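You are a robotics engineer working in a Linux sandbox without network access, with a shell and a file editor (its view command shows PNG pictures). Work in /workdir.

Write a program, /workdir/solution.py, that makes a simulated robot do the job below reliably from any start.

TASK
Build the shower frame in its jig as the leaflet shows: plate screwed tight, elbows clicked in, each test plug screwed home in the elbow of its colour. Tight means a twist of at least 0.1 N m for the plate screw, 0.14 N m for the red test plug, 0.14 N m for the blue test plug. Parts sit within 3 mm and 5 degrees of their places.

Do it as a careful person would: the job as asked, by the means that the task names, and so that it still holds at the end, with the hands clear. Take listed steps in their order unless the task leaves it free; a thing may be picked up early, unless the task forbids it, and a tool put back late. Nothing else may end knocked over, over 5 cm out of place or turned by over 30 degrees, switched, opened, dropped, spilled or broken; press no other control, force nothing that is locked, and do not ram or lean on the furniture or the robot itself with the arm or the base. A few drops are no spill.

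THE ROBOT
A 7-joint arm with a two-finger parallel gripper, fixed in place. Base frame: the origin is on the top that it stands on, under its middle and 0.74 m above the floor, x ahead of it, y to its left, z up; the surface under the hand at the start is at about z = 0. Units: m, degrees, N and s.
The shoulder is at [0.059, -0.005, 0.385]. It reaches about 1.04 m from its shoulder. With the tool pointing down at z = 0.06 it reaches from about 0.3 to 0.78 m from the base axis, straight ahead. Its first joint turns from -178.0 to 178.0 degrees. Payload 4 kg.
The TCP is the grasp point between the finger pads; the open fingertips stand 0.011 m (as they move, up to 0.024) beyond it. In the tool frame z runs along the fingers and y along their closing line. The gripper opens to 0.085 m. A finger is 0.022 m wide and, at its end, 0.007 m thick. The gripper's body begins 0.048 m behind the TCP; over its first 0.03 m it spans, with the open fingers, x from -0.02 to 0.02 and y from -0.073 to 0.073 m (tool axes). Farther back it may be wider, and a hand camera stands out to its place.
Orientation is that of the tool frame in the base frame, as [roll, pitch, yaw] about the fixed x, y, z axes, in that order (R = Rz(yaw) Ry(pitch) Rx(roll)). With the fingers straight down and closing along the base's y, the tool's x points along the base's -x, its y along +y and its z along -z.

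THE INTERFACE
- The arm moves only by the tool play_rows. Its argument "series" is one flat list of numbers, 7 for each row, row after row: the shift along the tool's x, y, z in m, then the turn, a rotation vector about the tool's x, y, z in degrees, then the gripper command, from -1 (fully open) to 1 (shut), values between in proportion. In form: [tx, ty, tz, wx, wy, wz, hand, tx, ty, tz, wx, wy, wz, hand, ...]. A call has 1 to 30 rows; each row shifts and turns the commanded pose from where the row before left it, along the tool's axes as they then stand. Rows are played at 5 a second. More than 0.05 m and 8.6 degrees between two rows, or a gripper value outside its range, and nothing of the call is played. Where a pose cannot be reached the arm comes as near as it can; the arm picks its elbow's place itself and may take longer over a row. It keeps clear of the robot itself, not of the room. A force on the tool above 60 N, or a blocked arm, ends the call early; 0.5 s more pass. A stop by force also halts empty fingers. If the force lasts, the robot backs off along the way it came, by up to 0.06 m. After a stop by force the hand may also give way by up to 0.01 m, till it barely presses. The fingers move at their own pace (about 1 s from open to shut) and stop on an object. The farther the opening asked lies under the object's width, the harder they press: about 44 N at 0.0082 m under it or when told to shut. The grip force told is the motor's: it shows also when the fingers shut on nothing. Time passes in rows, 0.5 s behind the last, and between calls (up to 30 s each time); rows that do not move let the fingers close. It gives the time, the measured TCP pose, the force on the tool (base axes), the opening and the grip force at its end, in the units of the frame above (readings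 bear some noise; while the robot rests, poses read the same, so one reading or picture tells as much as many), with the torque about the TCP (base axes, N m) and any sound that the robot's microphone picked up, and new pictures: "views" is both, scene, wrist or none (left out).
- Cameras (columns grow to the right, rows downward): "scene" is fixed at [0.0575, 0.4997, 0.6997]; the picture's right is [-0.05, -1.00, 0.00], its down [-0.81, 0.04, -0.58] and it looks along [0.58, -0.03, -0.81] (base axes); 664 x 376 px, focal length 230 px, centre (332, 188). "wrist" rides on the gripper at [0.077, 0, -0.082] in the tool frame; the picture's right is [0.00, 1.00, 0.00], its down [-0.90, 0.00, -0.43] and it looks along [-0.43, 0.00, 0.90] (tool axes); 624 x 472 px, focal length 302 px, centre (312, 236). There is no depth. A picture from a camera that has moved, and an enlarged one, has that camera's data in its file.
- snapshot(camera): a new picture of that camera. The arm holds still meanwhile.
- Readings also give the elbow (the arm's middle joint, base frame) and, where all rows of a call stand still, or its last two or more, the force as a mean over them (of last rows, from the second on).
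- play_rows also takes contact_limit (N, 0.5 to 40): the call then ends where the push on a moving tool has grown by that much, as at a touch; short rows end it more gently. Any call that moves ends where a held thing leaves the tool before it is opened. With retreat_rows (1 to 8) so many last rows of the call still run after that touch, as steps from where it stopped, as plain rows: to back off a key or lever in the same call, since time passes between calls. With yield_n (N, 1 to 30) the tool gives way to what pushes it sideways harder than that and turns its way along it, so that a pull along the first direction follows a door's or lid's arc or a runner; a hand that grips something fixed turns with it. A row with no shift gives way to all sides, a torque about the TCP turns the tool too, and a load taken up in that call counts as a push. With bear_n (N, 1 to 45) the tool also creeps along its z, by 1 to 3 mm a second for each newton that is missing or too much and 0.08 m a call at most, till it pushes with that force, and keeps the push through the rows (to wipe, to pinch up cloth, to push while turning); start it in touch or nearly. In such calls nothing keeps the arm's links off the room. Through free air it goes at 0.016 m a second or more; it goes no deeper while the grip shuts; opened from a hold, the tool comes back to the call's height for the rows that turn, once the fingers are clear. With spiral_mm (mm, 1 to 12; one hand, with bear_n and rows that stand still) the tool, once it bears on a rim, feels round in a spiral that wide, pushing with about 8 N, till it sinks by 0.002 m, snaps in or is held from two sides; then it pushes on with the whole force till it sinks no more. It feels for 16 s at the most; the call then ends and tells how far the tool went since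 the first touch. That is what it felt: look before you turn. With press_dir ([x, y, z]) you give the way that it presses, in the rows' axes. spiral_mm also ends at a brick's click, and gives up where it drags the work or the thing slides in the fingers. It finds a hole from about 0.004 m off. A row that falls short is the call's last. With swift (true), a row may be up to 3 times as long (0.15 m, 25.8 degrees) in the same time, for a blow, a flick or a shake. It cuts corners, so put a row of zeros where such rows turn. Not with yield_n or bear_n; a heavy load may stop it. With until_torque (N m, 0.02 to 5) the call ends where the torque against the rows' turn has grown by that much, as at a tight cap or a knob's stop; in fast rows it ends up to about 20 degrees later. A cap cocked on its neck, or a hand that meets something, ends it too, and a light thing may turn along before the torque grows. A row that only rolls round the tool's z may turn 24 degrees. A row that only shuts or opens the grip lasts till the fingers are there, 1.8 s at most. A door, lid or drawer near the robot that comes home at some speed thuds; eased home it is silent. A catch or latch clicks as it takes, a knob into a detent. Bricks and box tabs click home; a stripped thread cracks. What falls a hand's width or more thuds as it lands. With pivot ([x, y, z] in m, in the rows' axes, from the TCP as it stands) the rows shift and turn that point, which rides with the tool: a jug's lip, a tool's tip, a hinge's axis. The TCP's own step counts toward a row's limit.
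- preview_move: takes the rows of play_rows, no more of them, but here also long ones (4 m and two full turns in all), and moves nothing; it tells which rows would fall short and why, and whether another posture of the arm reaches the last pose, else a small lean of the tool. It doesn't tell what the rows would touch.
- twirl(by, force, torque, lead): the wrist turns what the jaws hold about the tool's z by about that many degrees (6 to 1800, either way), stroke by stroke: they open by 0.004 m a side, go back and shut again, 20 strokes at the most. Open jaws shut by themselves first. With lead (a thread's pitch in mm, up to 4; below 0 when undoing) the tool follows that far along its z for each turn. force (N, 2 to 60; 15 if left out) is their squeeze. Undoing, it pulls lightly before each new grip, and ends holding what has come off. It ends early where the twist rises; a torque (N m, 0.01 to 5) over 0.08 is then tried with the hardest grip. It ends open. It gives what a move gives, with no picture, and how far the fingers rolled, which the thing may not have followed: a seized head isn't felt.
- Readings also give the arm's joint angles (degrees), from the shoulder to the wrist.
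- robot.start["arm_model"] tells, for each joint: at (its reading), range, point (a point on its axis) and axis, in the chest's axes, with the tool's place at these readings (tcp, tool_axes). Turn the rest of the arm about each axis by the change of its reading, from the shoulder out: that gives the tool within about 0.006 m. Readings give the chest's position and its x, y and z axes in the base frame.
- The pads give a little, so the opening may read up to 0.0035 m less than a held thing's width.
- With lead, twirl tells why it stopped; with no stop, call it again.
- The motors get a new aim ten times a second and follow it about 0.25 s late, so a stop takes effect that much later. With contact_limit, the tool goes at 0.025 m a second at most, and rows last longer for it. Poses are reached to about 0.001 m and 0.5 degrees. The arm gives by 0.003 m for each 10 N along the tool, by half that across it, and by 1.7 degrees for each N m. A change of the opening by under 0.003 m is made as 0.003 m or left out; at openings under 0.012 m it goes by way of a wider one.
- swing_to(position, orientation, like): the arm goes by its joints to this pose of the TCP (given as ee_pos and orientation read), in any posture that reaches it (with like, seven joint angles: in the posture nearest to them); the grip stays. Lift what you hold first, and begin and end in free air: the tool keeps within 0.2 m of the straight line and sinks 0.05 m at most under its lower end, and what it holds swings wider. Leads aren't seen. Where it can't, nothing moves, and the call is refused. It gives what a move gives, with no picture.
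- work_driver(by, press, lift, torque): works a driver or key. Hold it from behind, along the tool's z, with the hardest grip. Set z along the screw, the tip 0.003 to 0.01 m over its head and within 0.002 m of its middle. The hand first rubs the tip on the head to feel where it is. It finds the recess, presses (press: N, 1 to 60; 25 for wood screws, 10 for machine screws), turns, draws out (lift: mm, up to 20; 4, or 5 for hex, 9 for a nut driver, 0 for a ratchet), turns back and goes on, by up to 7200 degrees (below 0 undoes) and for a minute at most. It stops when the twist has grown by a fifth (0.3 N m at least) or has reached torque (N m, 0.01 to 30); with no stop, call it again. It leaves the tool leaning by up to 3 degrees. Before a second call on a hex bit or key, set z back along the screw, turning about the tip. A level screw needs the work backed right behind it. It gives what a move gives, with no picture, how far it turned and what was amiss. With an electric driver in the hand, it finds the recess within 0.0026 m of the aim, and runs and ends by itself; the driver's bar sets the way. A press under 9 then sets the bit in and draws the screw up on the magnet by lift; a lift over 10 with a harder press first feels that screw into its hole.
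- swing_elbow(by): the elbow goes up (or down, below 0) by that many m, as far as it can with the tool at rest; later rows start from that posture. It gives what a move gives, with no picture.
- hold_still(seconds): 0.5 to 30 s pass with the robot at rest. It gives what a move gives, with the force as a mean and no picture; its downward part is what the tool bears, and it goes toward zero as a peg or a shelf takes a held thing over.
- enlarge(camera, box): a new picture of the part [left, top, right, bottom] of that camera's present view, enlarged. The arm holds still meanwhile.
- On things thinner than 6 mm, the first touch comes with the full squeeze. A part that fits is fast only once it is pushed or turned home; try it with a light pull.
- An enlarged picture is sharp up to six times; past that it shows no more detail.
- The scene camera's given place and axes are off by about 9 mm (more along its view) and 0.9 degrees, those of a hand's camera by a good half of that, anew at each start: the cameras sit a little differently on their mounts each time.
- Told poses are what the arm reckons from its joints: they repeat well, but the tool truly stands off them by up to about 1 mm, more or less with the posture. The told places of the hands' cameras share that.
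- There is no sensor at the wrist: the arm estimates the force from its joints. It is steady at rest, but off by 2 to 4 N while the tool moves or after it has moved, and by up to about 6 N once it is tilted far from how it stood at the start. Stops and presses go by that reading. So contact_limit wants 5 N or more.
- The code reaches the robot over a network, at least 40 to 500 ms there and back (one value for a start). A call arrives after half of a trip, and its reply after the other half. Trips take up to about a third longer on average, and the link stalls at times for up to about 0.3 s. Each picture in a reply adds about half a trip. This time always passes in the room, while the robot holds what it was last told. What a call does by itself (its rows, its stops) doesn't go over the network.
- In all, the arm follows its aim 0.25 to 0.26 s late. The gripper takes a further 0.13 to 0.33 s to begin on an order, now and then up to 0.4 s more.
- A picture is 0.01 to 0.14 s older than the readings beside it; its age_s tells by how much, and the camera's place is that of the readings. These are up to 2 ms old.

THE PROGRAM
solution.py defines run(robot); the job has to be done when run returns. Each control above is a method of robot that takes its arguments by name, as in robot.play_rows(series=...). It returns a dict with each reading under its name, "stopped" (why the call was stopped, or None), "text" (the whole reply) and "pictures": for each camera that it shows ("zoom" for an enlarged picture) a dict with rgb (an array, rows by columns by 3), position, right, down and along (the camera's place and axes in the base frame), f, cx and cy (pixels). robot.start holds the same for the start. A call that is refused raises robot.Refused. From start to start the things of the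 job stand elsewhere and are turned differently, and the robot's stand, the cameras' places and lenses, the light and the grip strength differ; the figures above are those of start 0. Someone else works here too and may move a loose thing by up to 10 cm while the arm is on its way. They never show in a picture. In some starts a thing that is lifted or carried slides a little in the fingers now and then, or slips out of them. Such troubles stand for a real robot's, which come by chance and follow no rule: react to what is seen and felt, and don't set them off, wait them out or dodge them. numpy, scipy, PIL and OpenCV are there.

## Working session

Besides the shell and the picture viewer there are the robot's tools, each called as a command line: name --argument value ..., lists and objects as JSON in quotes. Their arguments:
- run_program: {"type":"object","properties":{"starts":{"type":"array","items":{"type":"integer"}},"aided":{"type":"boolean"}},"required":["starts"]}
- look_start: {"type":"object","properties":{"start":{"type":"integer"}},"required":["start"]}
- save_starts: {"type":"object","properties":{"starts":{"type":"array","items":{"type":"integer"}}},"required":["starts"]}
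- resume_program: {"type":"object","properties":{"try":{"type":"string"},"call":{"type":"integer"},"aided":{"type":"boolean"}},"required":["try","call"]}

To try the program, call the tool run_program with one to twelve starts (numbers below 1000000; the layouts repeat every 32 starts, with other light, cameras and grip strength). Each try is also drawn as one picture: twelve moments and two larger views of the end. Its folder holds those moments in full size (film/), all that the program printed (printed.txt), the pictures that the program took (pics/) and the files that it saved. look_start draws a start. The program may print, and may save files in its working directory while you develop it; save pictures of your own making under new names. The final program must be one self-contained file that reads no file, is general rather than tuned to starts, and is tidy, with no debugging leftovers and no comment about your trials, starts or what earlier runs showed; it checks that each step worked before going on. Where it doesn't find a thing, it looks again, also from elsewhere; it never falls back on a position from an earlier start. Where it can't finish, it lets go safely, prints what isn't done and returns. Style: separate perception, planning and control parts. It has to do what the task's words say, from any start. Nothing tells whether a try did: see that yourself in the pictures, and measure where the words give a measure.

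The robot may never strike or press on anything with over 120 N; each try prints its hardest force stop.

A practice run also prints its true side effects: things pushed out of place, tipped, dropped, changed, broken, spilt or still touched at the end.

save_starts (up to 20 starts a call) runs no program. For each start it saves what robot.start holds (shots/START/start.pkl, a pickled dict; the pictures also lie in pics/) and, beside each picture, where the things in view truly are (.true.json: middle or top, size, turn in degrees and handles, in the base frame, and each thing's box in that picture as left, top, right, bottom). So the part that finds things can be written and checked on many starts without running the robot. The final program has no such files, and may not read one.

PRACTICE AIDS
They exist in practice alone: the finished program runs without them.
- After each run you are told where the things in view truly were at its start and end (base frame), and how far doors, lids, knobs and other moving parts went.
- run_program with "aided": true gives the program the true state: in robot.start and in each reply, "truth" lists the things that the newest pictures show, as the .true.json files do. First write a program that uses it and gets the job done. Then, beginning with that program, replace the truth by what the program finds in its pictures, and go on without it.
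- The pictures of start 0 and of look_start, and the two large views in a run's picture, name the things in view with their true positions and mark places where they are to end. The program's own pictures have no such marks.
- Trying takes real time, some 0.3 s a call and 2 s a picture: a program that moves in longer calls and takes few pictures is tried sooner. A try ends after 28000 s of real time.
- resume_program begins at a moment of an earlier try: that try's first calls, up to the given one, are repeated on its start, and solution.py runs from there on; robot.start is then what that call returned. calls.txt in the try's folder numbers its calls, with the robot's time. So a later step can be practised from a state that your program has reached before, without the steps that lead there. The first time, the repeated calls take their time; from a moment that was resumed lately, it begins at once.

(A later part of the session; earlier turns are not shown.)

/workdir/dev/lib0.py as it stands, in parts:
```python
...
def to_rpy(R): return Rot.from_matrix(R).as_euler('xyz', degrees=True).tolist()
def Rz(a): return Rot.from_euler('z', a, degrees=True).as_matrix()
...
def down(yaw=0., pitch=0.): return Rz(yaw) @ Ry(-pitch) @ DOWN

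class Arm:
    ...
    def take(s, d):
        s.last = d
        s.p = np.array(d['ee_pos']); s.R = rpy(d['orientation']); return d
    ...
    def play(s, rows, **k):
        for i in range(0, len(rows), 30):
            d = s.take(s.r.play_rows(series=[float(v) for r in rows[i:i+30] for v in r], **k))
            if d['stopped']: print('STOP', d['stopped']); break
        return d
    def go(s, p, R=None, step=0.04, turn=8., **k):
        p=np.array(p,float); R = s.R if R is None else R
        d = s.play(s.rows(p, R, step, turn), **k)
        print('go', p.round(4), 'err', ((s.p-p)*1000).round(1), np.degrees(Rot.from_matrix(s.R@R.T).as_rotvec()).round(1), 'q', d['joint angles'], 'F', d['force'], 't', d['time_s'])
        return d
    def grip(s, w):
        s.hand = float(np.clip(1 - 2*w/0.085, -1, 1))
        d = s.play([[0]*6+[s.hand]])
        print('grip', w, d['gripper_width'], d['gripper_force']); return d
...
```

```bash
cd /workdir/runs/005_start0 && ls . && cat > /workdir/dev/mont.py <<'EOF'
import sys
from PIL import Image, ImageDraw
import numpy as np
def mont(ims, path, cols=3, labels=None, scale=1.0):
    ims=[Image.open(i) if isinstance(i,str) else (Image.fromarray(i) if isinstance(i,np.ndarray) else i) for i in ims]
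    if scale!=1: ims=[i.resize((int(i.width*scale),int(i.height*scale)),Image.LANCZOS) for i in ims]
    w=max(i.width for i in ims);h=max(i.height for i in ims)
    W=Image.new('RGB',(w*cols,h*((len(ims)+cols-1)//cols)))
    for k,i in enumerate(ims):
        W.paste(i,((k%cols)*w,(k//cols)*h))
        if labels: ImageDraw.Draw(W).text(((k%cols)*w+3,(k//cols)*h+3),str(labels[k]),fill=(255,255,0))
    W.save(path)
if __name__=='__main__':
    import os
    mont(sys.argv[4:],sys.argv[1],int(sys.argv[2]),[os.path.basename(f) for f in sys.argv[4:]],float(sys.argv[3]))
EOF
cd /workdir/dev; python3 -c "
import pickle,glob
from mont import mont
f=glob.glob('../runs/005_start0/**/shots.pkl',recursive=True)[0]
o=pickle.load(open(f,'rb')); print(f,list(o))
ks=[k for k in o if k.endswith('_a')]
mont([o[k][0]['rgb'] for k in ks],'/tmp/a.png',3,ks)
ks=[k for k in o if not k.endswith('_a')]
mont([o[k][0]['rgb'] for k in ks],'/tmp/b.png',3,ks)
"
```

```text
calls.txt
film
film.png
pics
printed.txt
shots.pkl
solution.py
../runs/005_start0/shots.pkl ['jig_a', 'plate_a', 'block_a', 'screw_a', 'plug_a', 'elbow_a', 'stud_a', 'drilled_a', 'clip_a', 'jig_b', 'plate_b', 'block_b', 'screw_b', 'stud_b', 'drilled_b', 'clip_b', 'jig_c', 'plate_c', 'block_c', 'screw_c', 'plug_c', 'stud_c', 'drilled_c', 'clip_c']
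```

View /tmp/a.png

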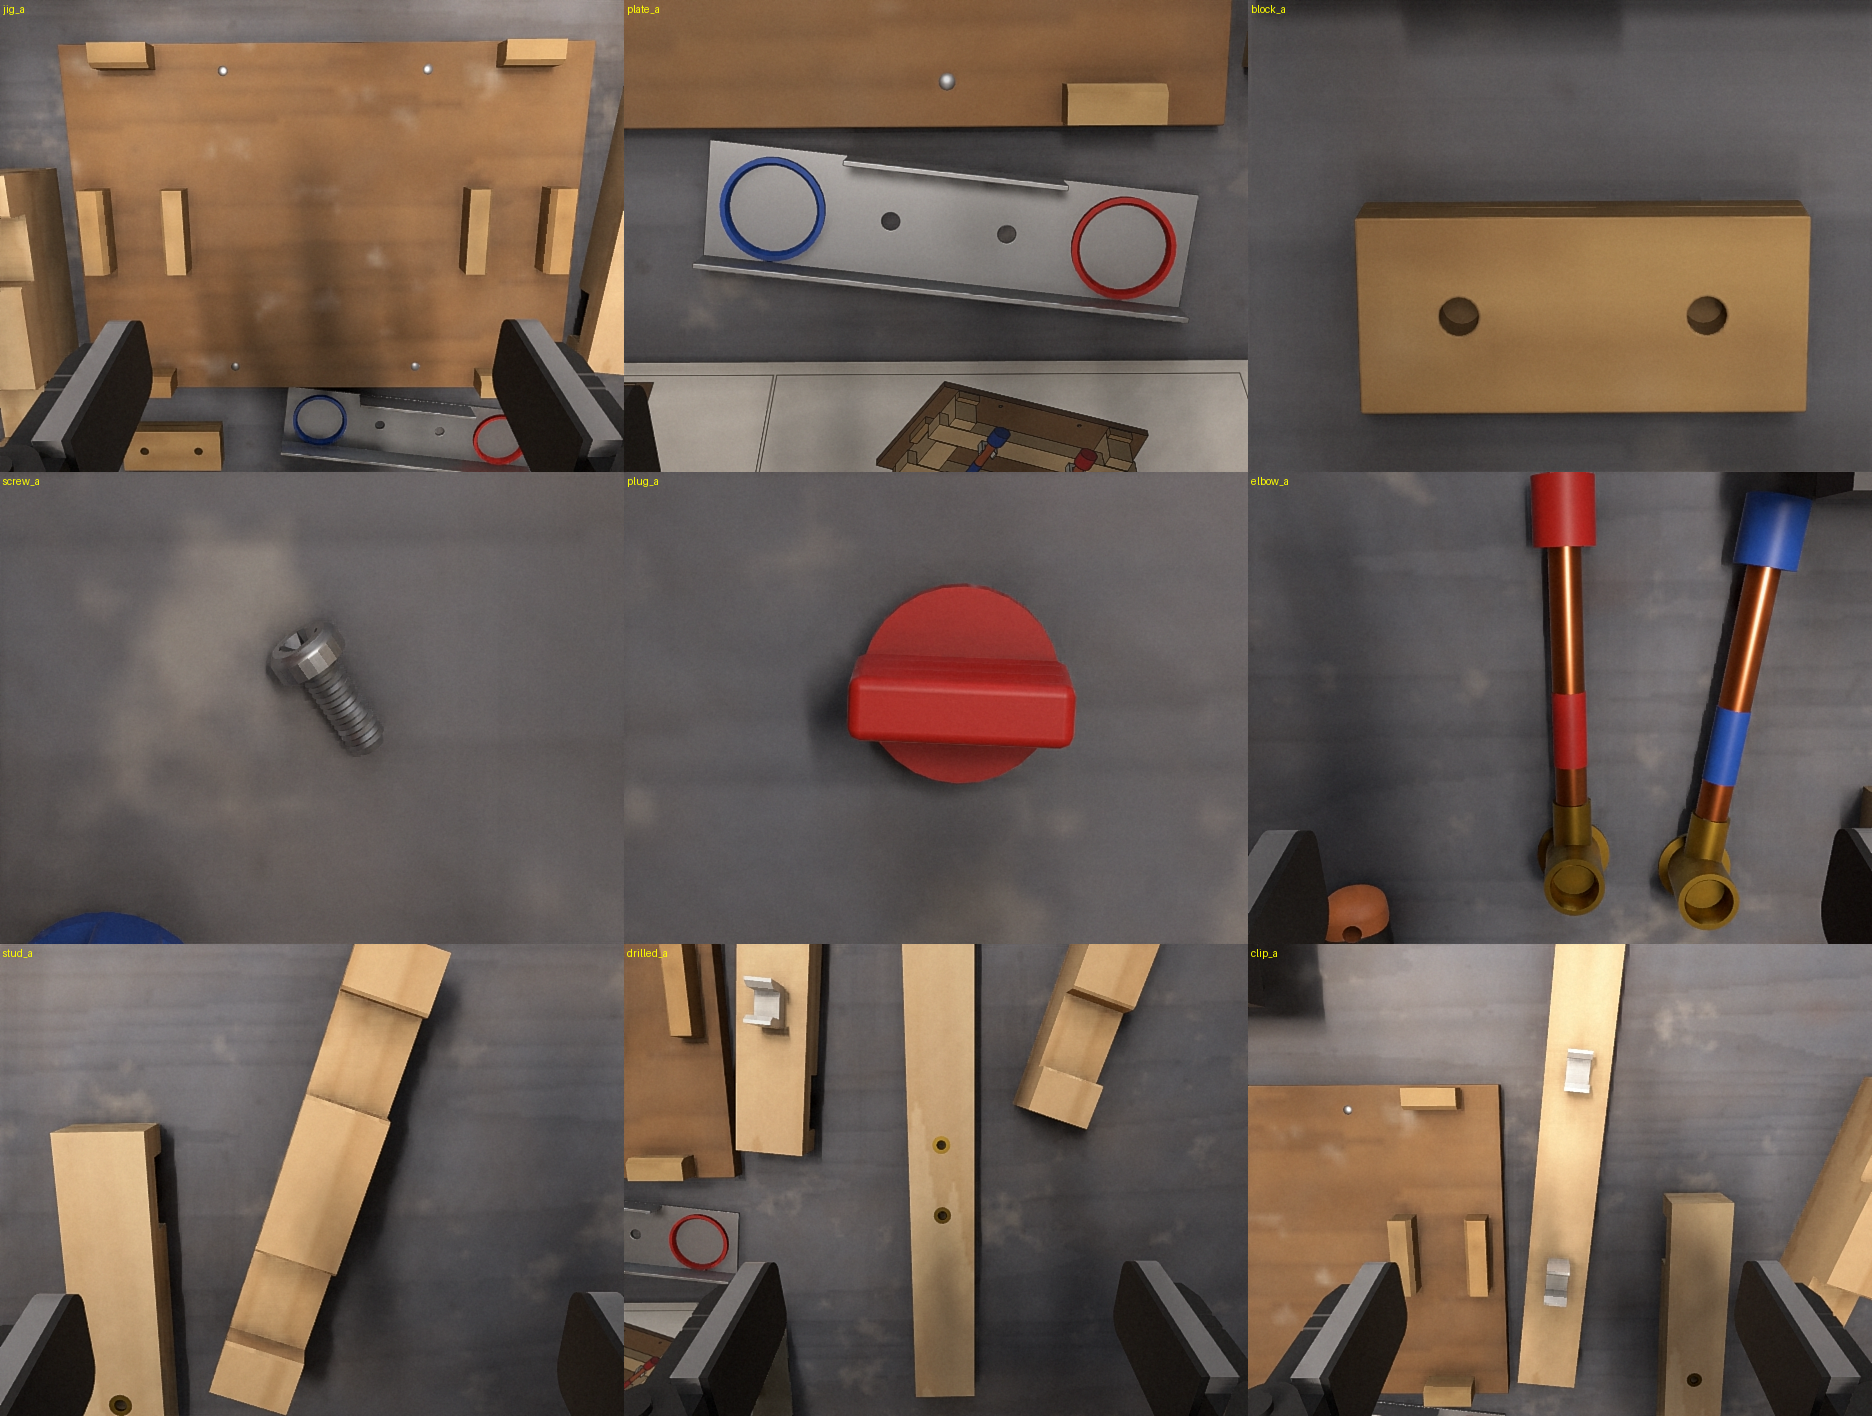

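View /tmp/b.png

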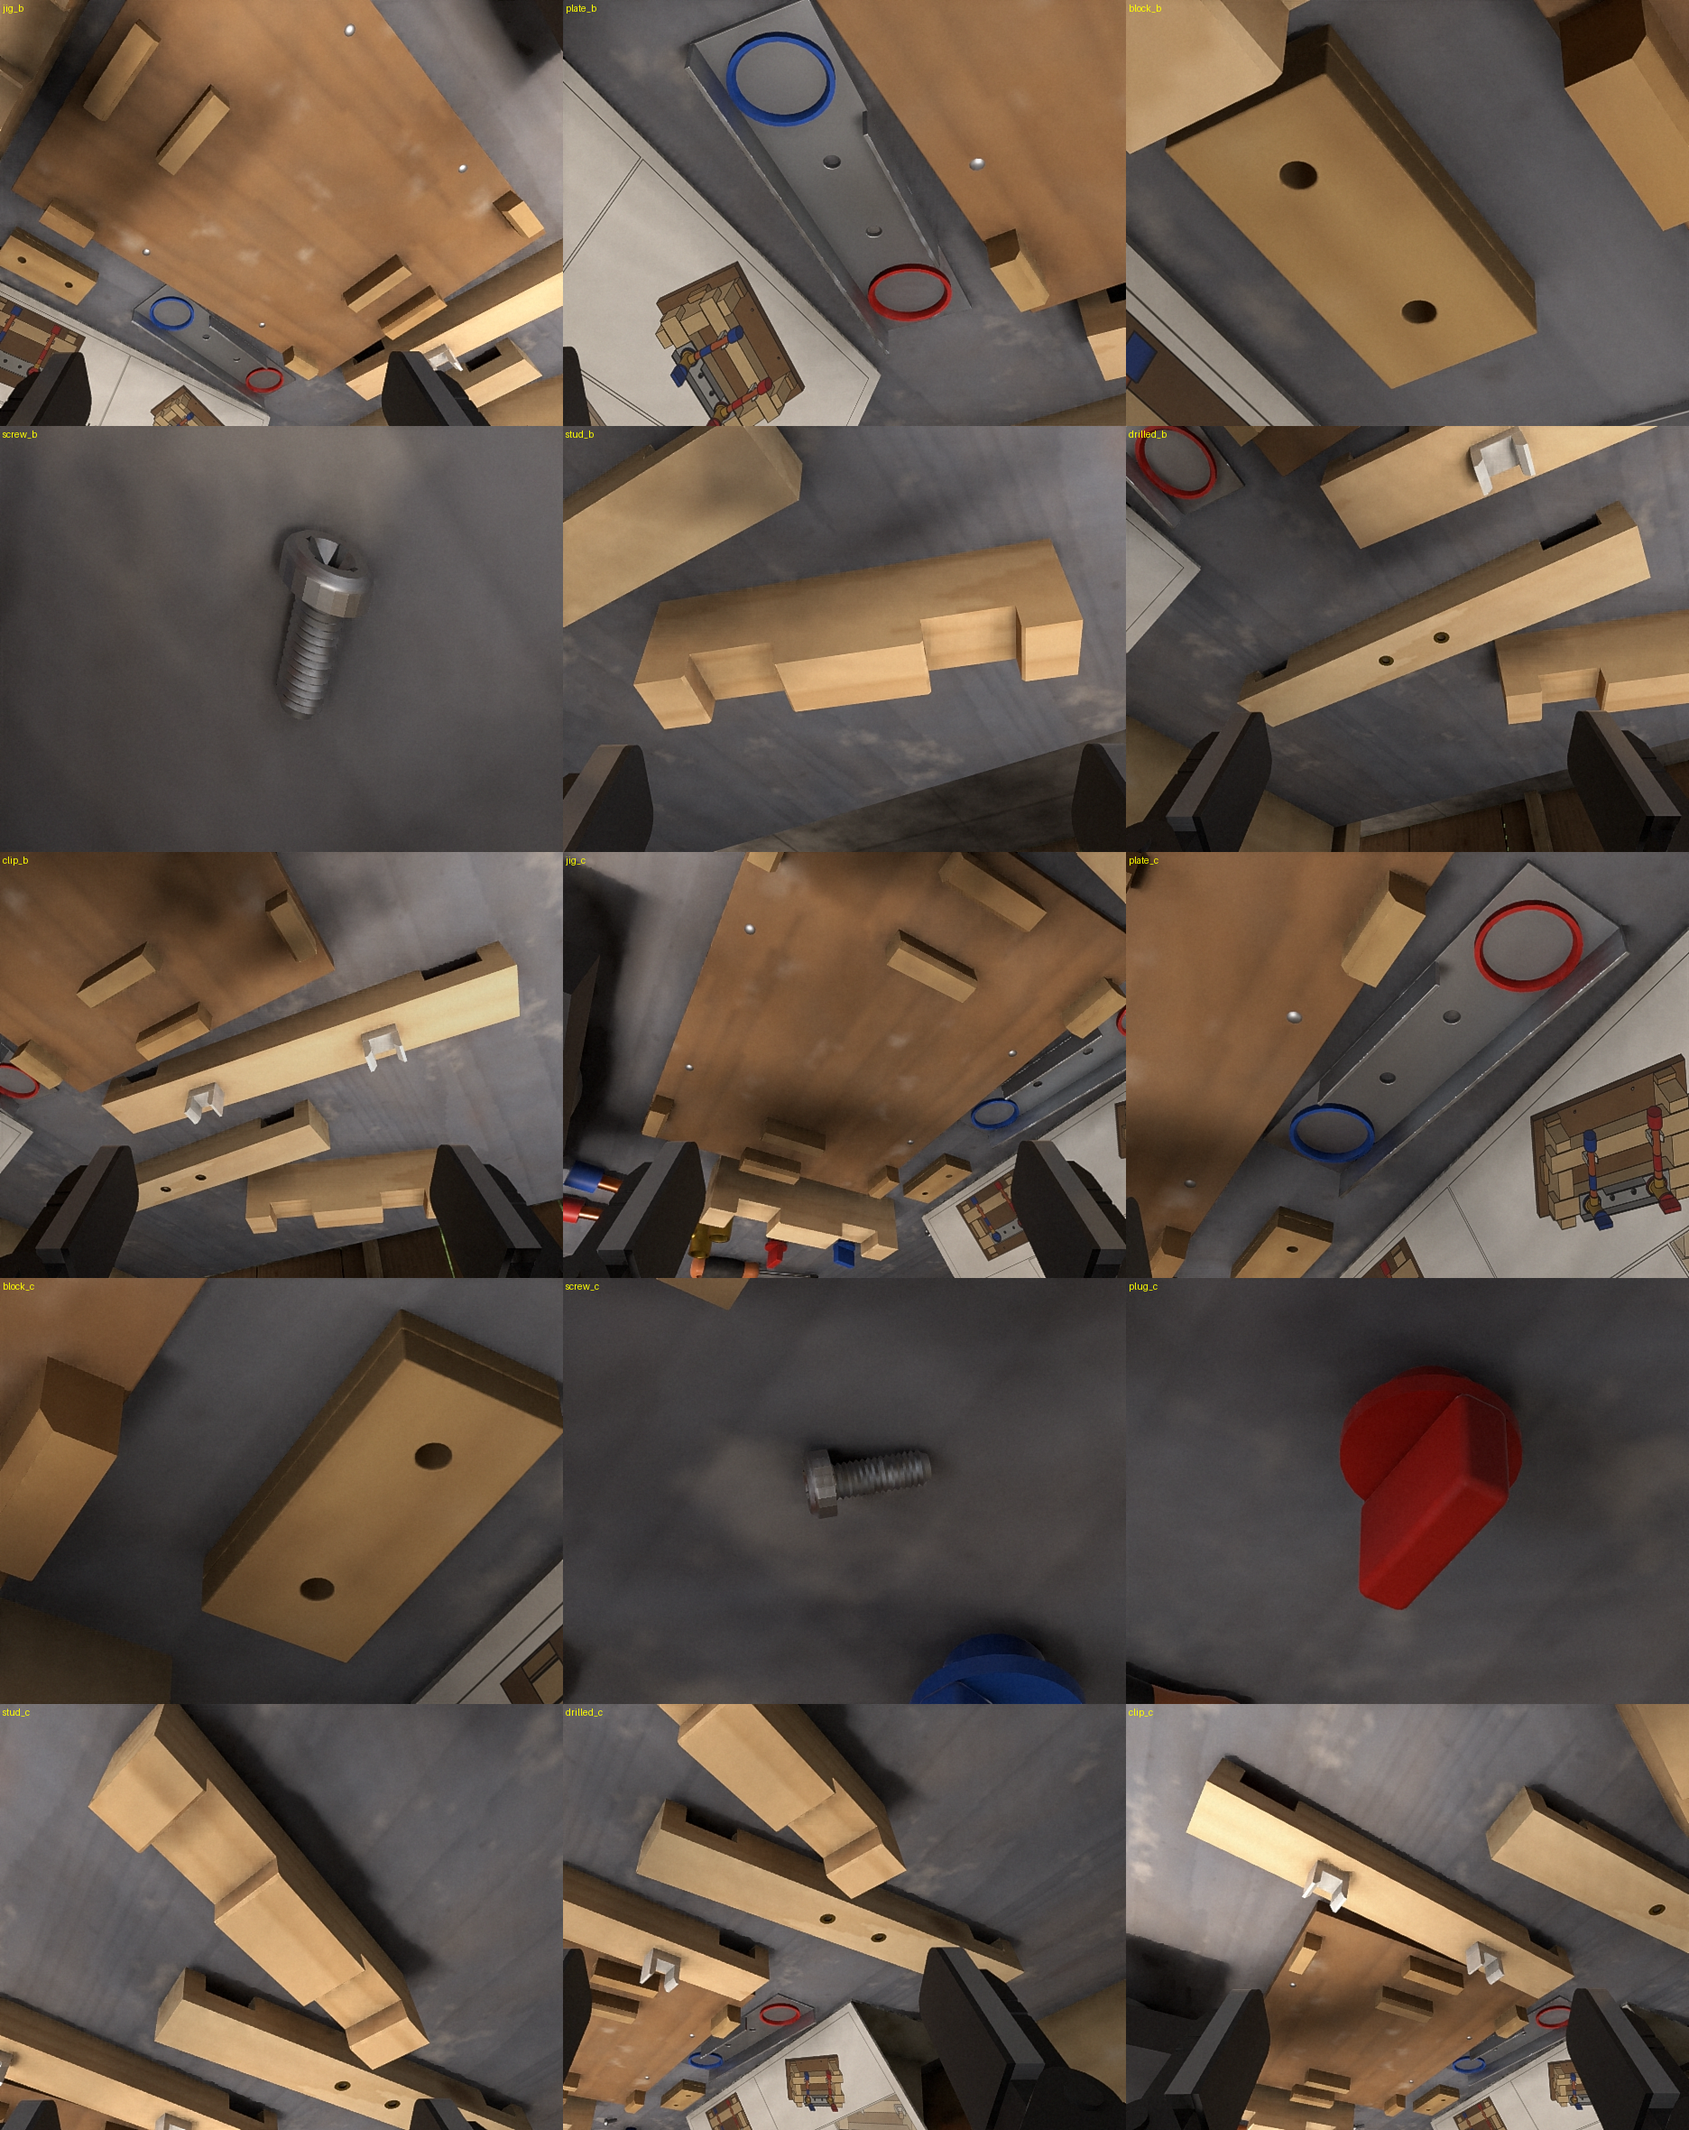

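```bash
cd /workdir/dev && cat > kin0.py <<'EOF'
class Kin:
    def __init__(s, start):
        m = start['arm_model']; C = np.array(start['chest axes']).T; c = np.array(start['chest position'])
        s.at = np.radians(m['at']); s.range = np.radians(m['range'])
        s.point = np.array(m['point']) @ C.T + c; s.axis = np.array(m['axis']) @ C.T
        s.axis /= np.linalg.norm(s.axis, axis=1)[:, None]
        s.tcp = C @ np.array(m['tcp']) + c
        s.tool = Rot.from_matrix(C @ np.array(m['tool_axes']).T).as_matrix()
    def fk(s, q):
        Rs = Rot.from_rotvec(s.axis * (q - s.at)[:, None]).as_matrix()
        R = np.eye(3); t = np.zeros(3); P = []; A = []
        for i in range(7):
            P.append(R @ s.point[i] + t); A.append(R @ s.axis[i])
            t = t + R @ (s.point[i] - Rs[i] @ s.point[i]); R = R @ Rs[i]
        return R @ s.tcp + t, R @ s.tool, np.array(P), np.array(A)
    def ik(s, p, R, q0):
        q = np.array(q0, float)
        for it in range(60):
            p1, R1, P, A = s.fk(q)
            e = np.r_[p - p1, 0.3 * Rot.from_matrix(R @ R1.T).as_rotvec(), -0.01 * q[2]]
            if np.linalg.norm(e[:6]) < 2e-4 and it > 3: break
            J = np.vstack([np.cross(A, p1 - P).T, 0.3 * A.T, 0.01 * np.eye(7)[2]])
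            dq = np.linalg.solve(J.T @ J + 1e-5 * np.eye(7), J.T @ e)
            dq *= min(1, 0.4 / np.abs(dq).max()); q = np.clip(q + dq, s.range[:, 0], s.range[:, 1])
        return q, np.linalg.norm(e[:6])
    def seed(s, p, R):
        w = p - 0.31 * R[:, 2]; az = np.arctan2(w[1], w[0] - 0.06)
        yaw = np.arctan2(-R[1, 0], -R[0, 0])
        return np.array([az, 0.5, 0, 1.6, 0, 1.0, (yaw - az) % (2 * np.pi) - np.pi])
def swing(a, kin, p, R):
    p = np.array(p, float)
    q, e = kin.ik(p, R, kin.seed(p, R))
    d = a.take(a.r.swing_to(position=p.tolist(), orientation=to_rpy(R), like=np.degrees(q).tolist()))
    print('swing', p.round(3), 'ik', np.degrees(q).round(0), round(e,4), 'got', d['joint angles'], 'err', ((a.p-p)*1000).round(1), np.degrees(Rot.from_matrix(a.R@R.T).as_rotvec()).round(1), d['time_s'])
    return d
EOF
cat > e3.py <<'EOF'
def run(robot):
    a = Arm(robot); kin = Kin(robot.start)
    out = []
    def snap():
        d = a.snap(); out.append((d['pictures']['wrist'], a.p.copy(), a.R.copy(), a.last['joint angles']))
    a.go([a.p[0],a.p[1],0.38])
    for side,azs,pitch in ((90,(60,30,0,-30,-60),0),(-90,(-60,-30,0,30,60),-20),(180,(50,15,-20),0),(180,(0,40),-20)):
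        for k,az in enumerate(azs):
            p = np.array([0.06,0,0.38]) + Rz(az) @ [0.40,0,0]
            R = down(az+side, pitch)
            if k==0: swing(a,kin,p,R)
            else: a.go(p,R)
            d=a.play([[0]*6+[-1]]*2); print('   settle', d['ee_pos'], d['orientation'])
            snap()
    d=swing(a,kin,[0.35,0.16,0.2],down(180)); print(d['text'])
    for i in range(3):
        d=a.play([[0]*6+[-1]]); print(d['ee_pos'], d['orientation'], d['force'], d['time_s'])
    for i in range(5):
        d=a.play([[0.0003,0,0,0,0,0,-1]]); print('x+.3',d['ee_pos'], d['orientation'], d['force'], d['time_s'])
    for i in range(5):
        d=a.play([[0,0,0.0003,0,0,0,-1]]); print('z+.3',d['ee_pos'], d['orientation'], d['force'], d['time_s'])
    for i in range(3):
        d=a.play([[0,0,0.01,0,0,0,-1]]*2); print('z+20',d['ee_pos'], d['orientation'], d['force'], d['time_s'])
        d=a.play([[0]*6+[-1]]*3); print('   ',d['ee_pos'], d['orientation'], d['force'], d['time_s'])
    print(d['text'])
    fing=[]
    for w in (0.085,0.06,0.04,0.02,0.011,0.0):
        a.grip(w); fing.append((a.last['gripper_width'],a.snap()['pictures']['wrist']))
    d=robot.preview_move(series=[0.2,0,0,0,0,0,-1,-0.2,0,0,0,0,0,-1,-0.2,0,0,0,0,0,-1]); print(d)
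    pickle.dump((out,fing), open('shots.pkl','wb'))
EOF
cat lib0.py kin0.py e3.py > ../solution.py
```

```text
(no output)
```

run_program --starts '[0,2]'

```text
start 0: the program ran to its end; ended at 104 s after 79 calls; force stops 0; side effects: none; picture: runs/006_start0/film.png
truly, at the start (base frame, m): housed stud middle [0.274, 0.603, 0.032], turned -19.0 degrees; housed stud middle [0.362, -0.053, 0.032], turned -180.0 degrees; drilled noggin middle [0.423, 0.498, 0.016], turned 1.0 degrees; clip noggin middle [0.234, 0.396, 0.029], turned 174.0 degrees; mixer plate middle [0.467, 0.235, 0.01], turned -97.0 degrees; plate screw middle [0.569, -0.085, 0.004], turned -20.0 degrees; red elbow tail middle [0.206, -0.218, 0.02], turned -88.0 degrees; red test plug middle [0.39, -0.211, 0.019], turned -92.0 degrees; plate screw middle [0.429, -0.133, 0.004], turned -22.0 degrees; blue elbow tail middle [0.214, -0.143, 0.02], turned -99.0 degrees; blue test plug middle [0.475, -0.167, 0.019], turned -16.0 degrees; leaflet middle [0.623, 0.16, 0.133], turned -90.0 degrees
truly, at the end (base frame, m): housed stud middle [0.274, 0.603, 0.032], turned -19.0 degrees; housed stud middle [0.362, -0.053, 0.032], turned -180.0 degrees; drilled noggin middle [0.423, 0.498, 0.016], turned 1.0 degrees; clip noggin middle [0.234, 0.396, 0.029], turned 174.0 degrees; mixer plate middle [0.467, 0.235, 0.01], turned -97.0 degrees; red elbow tail middle [0.206, -0.218, 0.02], turned -88.0 degrees; red test plug middle [0.39, -0.211, 0.019], turned -92.0 degrees; blue elbow tail middle [0.214, -0.143, 0.02], turned -99.0 degrees; blue test plug middle [0.475, -0.167, 0.019], turned -16.0 degrees; leaflet middle [0.623, 0.16, 0.133], turned -90.0 degrees
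 0.3848]
chest axes: [[1.0, 0.0, 0.0], [0.0, 1.0, 0.0], [0.0, 0.0, 1.0]]
[0.3502, 0.1599, 0.2] [-179.9, 0.0, 0.1] [1.2, -0.4, -1.5] 81.0
[0.3502, 0.1599, 0.2] [-179.9, 0.0, 0.1] [1.3, -0.4, -1.5] 81.7
[0.3501, 0.1599, 0.2] [-179.9, 0.0, 0.1] [1.3, -0.4, -1.4] 82.5
x+.3 [0.3501, 0.1599, 0.2] [-179.9, 0.0, 0.1] [1.3, -0.4, -1.4] 83.3
x+.3 [0.3502, 0.1599, 0.2] [-179.9, 0.0, 0.1] [1.3, -0.3, -1.4] 84.0
x+.3 [0.3501, 0.1599, 0.2] [-179.9, 0.0, 0.1] [1.3, -0.4, -1.4] 84.8
x+.3 [0.3514, 0.1601, 0.1999] [-179.9, 0.0, 0.1] [1.2, -1.5, -1.6] 85.6
x+.3 [0.3513, 0.1601, 0.1998] [-179.9, 0.0, 0.1] [1.2, -1.5, -1.7] 86.3
z+.3 [0.3514, 0.1602, 0.1999] [-179.9, 0.0, 0.1] [1.2, -1.4, -1.7] 87.1
z+.3 [0.3514, 0.1602, 0.1999] [-179.9, 0.0, 0.1] [1.2, -1.5, -1.7] 87.8
z+.3 [0.3514, 0.1599, 0.1986] [-179.9, 0.0, 0.1] [1.3, -1.3, -1.0] 88.6
z+.3 [0.3515, 0.16, 0.1988] [-179.9, 0.0, 0.1] [1.3, -1.4, -0.9] 89.4
z+.3 [0.3515, 0.16, 0.1987] [-179.9, 0.0, 0.1] [1.3, -1.3, -1.0] 90.1
z+20 [0.3514, 0.1602, 0.1782] [-180.0, 0.1, 0.1] [0.2, -1.6, -0.4] 91.1
    [0.3514, 0.1602, 0.1786] [-179.9, 0.0, 0.1] [0.2, -1.6, -0.4] 92.2
z+20 [0.3511, 0.1597, 0.1582] [-180.0, 0.1, 0.1] [0.2, -0.4, 0.1] 93.2
    [0.3513, 0.1598, 0.1586] [-179.9, 0.0, 0.1] [0.3, -0.3, 0.1] 94.4
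z+20 [0.3516, 0.1597, 0.1387] [-180.0, 0.1, 0.1] [0.4, 0.2, -0.5] 95.3
    [0.3516, 0.1598, 0.1387] [-179.9, 0.0, 0.1] [0.2, 0.1, -0.5] 96.5
time_s: 96.5
ee_pos: [0.3516, 0.1598, 0.1387]
orientation: [-179.9, 0.0, 0.1]
force: [0.2, 0.1, -0.5]
mean force: [0.29, 0.17, -0.55]
torque: [-0.03, -0.01, 0.19]
gripper_width: 0.0851
gripper_force: 0.1
joint angles: [28.0, 31.8, -0.5, 127.5, 0.6, 20.6, -28.9]
elbow: [0.2581, 0.0991, 0.742]
joints allow a turn about the tool's z of: [220.0, -280.0]
chest position: [0.0, -0.0, 0.3848]
chest axes: [[1.0, 0.0, 0.0], [0.0, 1.0, 0.0], [0.0, 0.0, 1.0]]
grip 0.085 0.0851 0.1
grip 0.06 0.0604 0.1
grip 0.04 0.0405 0.1
grip 0.02 0.0203 0.0
grip 0.011 0.0112 0.1
grip 0.0 0.0 32.9
{'stopped': None, 'text': 'would fall short: row 3 (row 3: joint 4 at its end (1 is at the shoulder); short by 0.079 m and 0.0 degrees; no clear posture reaches the last pose from here; it does with the tool turned by [-15.0, 0.0, 0.0] degrees about the base axes)', 'would fall short': 'row 3 (row 3: joint 4 at its end (1 is at the shoulder); short by 0.079 m and 0.0 degrees; no clear posture reaches the last pose from here; it does with the tool turned by [-15.0, 0.0, 0.0] degrees about the base axes)', 'pictures': {}}

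start 2: the program ran to its end; ended at 101 s after 79 calls; force stops 0; side effects: none; picture: runs/006_start2/film.png
truly, at the start (base frame, m): housed stud middle [0.078, 0.391, 0.032], turned -147.0 degrees; housed stud middle [0.47, -0.155, 0.032], turned 39.0 degrees; drilled noggin middle [0.224, 0.38, 0.016], turned 40.0 degrees; clip noggin middle [0.239, 0.267, 0.029], turned -133.0 degrees; mixer plate middle [0.454, 0.213, 0.01], turned -52.0 degrees; plate screw middle [0.748, 0.039, 0.004], turned -133.0 degrees; red elbow tail middle [0.582, -0.28, 0.02], turned -48.0 degrees; red test plug middle [0.732, -0.085, 0.019], turned -139.0 degrees; plate screw middle [0.654, -0.07, 0.004], turned 126.0 degrees; blue elbow tail middle [0.555, -0.196, 0.02], turned -57.0 degrees; blue test plug middle [0.816, -0.068, 0.019], turned 157.0 degrees; leaflet middle [0.615, 0.283, 0.133], turned -45.0 degrees; orange screwdriver middle [0.779, -0.25, 0.015], turned 39.0 degrees
truly, at the end (base frame, m): housed stud middle [0.078, 0.391, 0.032], turned -147.0 degrees; housed stud middle [0.47, -0.155, 0.032], turned 39.0 degrees; drilled noggin middle [0.224, 0.38, 0.016], turned 40.0 degrees; clip noggin middle [0.239, 0.267, 0.029], turned -133.0 degrees; mixer plate middle [0.454, 0.213, 0.01], turned -52.0 degrees; red elbow tail middle [0.582, -0.28, 0.02], turned -48.0 degrees; red test plug middle [0.732, -0.085, 0.019], turned -139.0 degrees; blue elbow tail middle [0.555, -0.196, 0.02], turned -57.0 degrees; blue test plug middle [0.816, -0.068, 0.019], turned 157.0 degrees; leaflet middle [0.615, 0.283, 0.133], turned -45.0 degrees
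1.0, 0.0, 0.0], [0.0, 1.0, 0.0], [0.0, 0.0, 1.0]]
[0.3504, 0.16, 0.2] [-179.9, -0.1, 0.2] [-1.5, 0.3, -0.8] 76.4
[0.3504, 0.16, 0.2001] [-179.9, -0.1, 0.2] [-1.3, 0.3, -0.8] 77.2
[0.3503, 0.16, 0.2] [-179.9, -0.1, 0.2] [-1.5, 0.3, -0.9] 78.0
x+.3 [0.3503, 0.16, 0.2001] [-179.9, -0.1, 0.2] [-1.5, 0.2, -0.9] 78.8
x+.3 [0.3503, 0.16, 0.2001] [-179.9, -0.1, 0.2] [-1.5, 0.3, -0.8] 79.6
x+.3 [0.3503, 0.16, 0.2001] [-179.9, -0.1, 0.2] [-1.4, 0.3, -0.9] 80.3
x+.3 [0.3513, 0.1602, 0.2001] [-179.9, -0.1, 0.2] [-1.7, 0.0, -1.6] 81.1
x+.3 [0.3512, 0.1602, 0.2001] [-179.9, -0.1, 0.2] [-1.8, 0.1, -1.4] 81.9
z+.3 [0.3512, 0.1602, 0.2001] [-179.9, -0.1, 0.2] [-1.8, 0.0, -1.5] 82.7
z+.3 [0.3514, 0.1601, 0.1988] [-179.9, -0.1, 0.2] [-1.4, -0.1, -1.2] 83.5
z+.3 [0.3514, 0.1601, 0.1989] [-179.9, -0.1, 0.2] [-1.3, -0.1, -1.2] 84.3
z+.3 [0.3514, 0.1601, 0.1989] [-179.9, -0.1, 0.2] [-1.4, -0.1, -1.3] 85.0
z+.3 [0.3514, 0.1601, 0.1989] [-179.9, -0.1, 0.2] [-1.3, 0.0, -1.3] 85.8
z+20 [0.3512, 0.1599, 0.1784] [-179.9, -0.1, 0.2] [-0.3, -0.8, 0.1] 86.8
    [0.3512, 0.16, 0.1789] [-179.9, -0.1, 0.2] [-0.2, -0.9, 0.0] 88.0
z+20 [0.3514, 0.1602, 0.1583] [180.0, -0.1, 0.2] [1.4, 0.4, 1.0] 89.0
    [0.3514, 0.1602, 0.1584] [-179.9, -0.1, 0.2] [1.5, 0.5, 1.0] 90.2
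z+20 [0.3517, 0.1602, 0.1386] [-179.9, -0.1, 0.2] [0.3, 0.1, 0.4] 91.2
    [0.3515, 0.1601, 0.1381] [-179.9, -0.1, 0.2] [0.3, -0.1, 0.2] 92.3
time_s: 92.3
ee_pos: [0.3515, 0.1601, 0.1381]
orientation: [-179.9, -0.1, 0.2]
force: [0.3, -0.1, 0.2]
mean force: [0.21, -0.12, 0.15]
torque: [-0.03, 0.24, 0.24]
gripper_width: 0.0851
gripper_force: 0.0
joint angles: [28.1, 31.8, -0.6, 127.7, 0.8, 20.3, -29.1]
elbow: [0.2582, 0.1, 0.7421]
joints allow a turn about the tool's z of: [220.0, -280.0]
chest position: [-0.0001, 0.0001, 0.3848]
chest axes: [[1.0, 0.0, 0.0], [0.0, 1.0, 0.0], [0.0, 0.0, 1.0]]
grip 0.085 0.0851 0.1
grip 0.06 0.0604 0.0
grip 0.04 0.0403 0.1
grip 0.02 0.0205 0.0
grip 0.011 0.011 0.1
grip 0.0 0.0 42.9
{'stopped': None, 'text': 'would fall short: row 3 (row 3: joint 4 at its end (1 is at the shoulder); short by 0.079 m and 0.0 degrees; no clear posture reaches the last pose from here; it does with the tool turned by [-15.0, 0.0, 0.0] degrees about the base axes)', 'would fall short': 'row 3 (row 3: joint 4 at its end (1 is at the shoulder); short by 0.079 m and 0.0 degrees; no clear posture reaches the last pose from here; it does with the tool turned by [-15.0, 0.0, 0.0] degrees about the base axes)', 'pictures': {}}
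```

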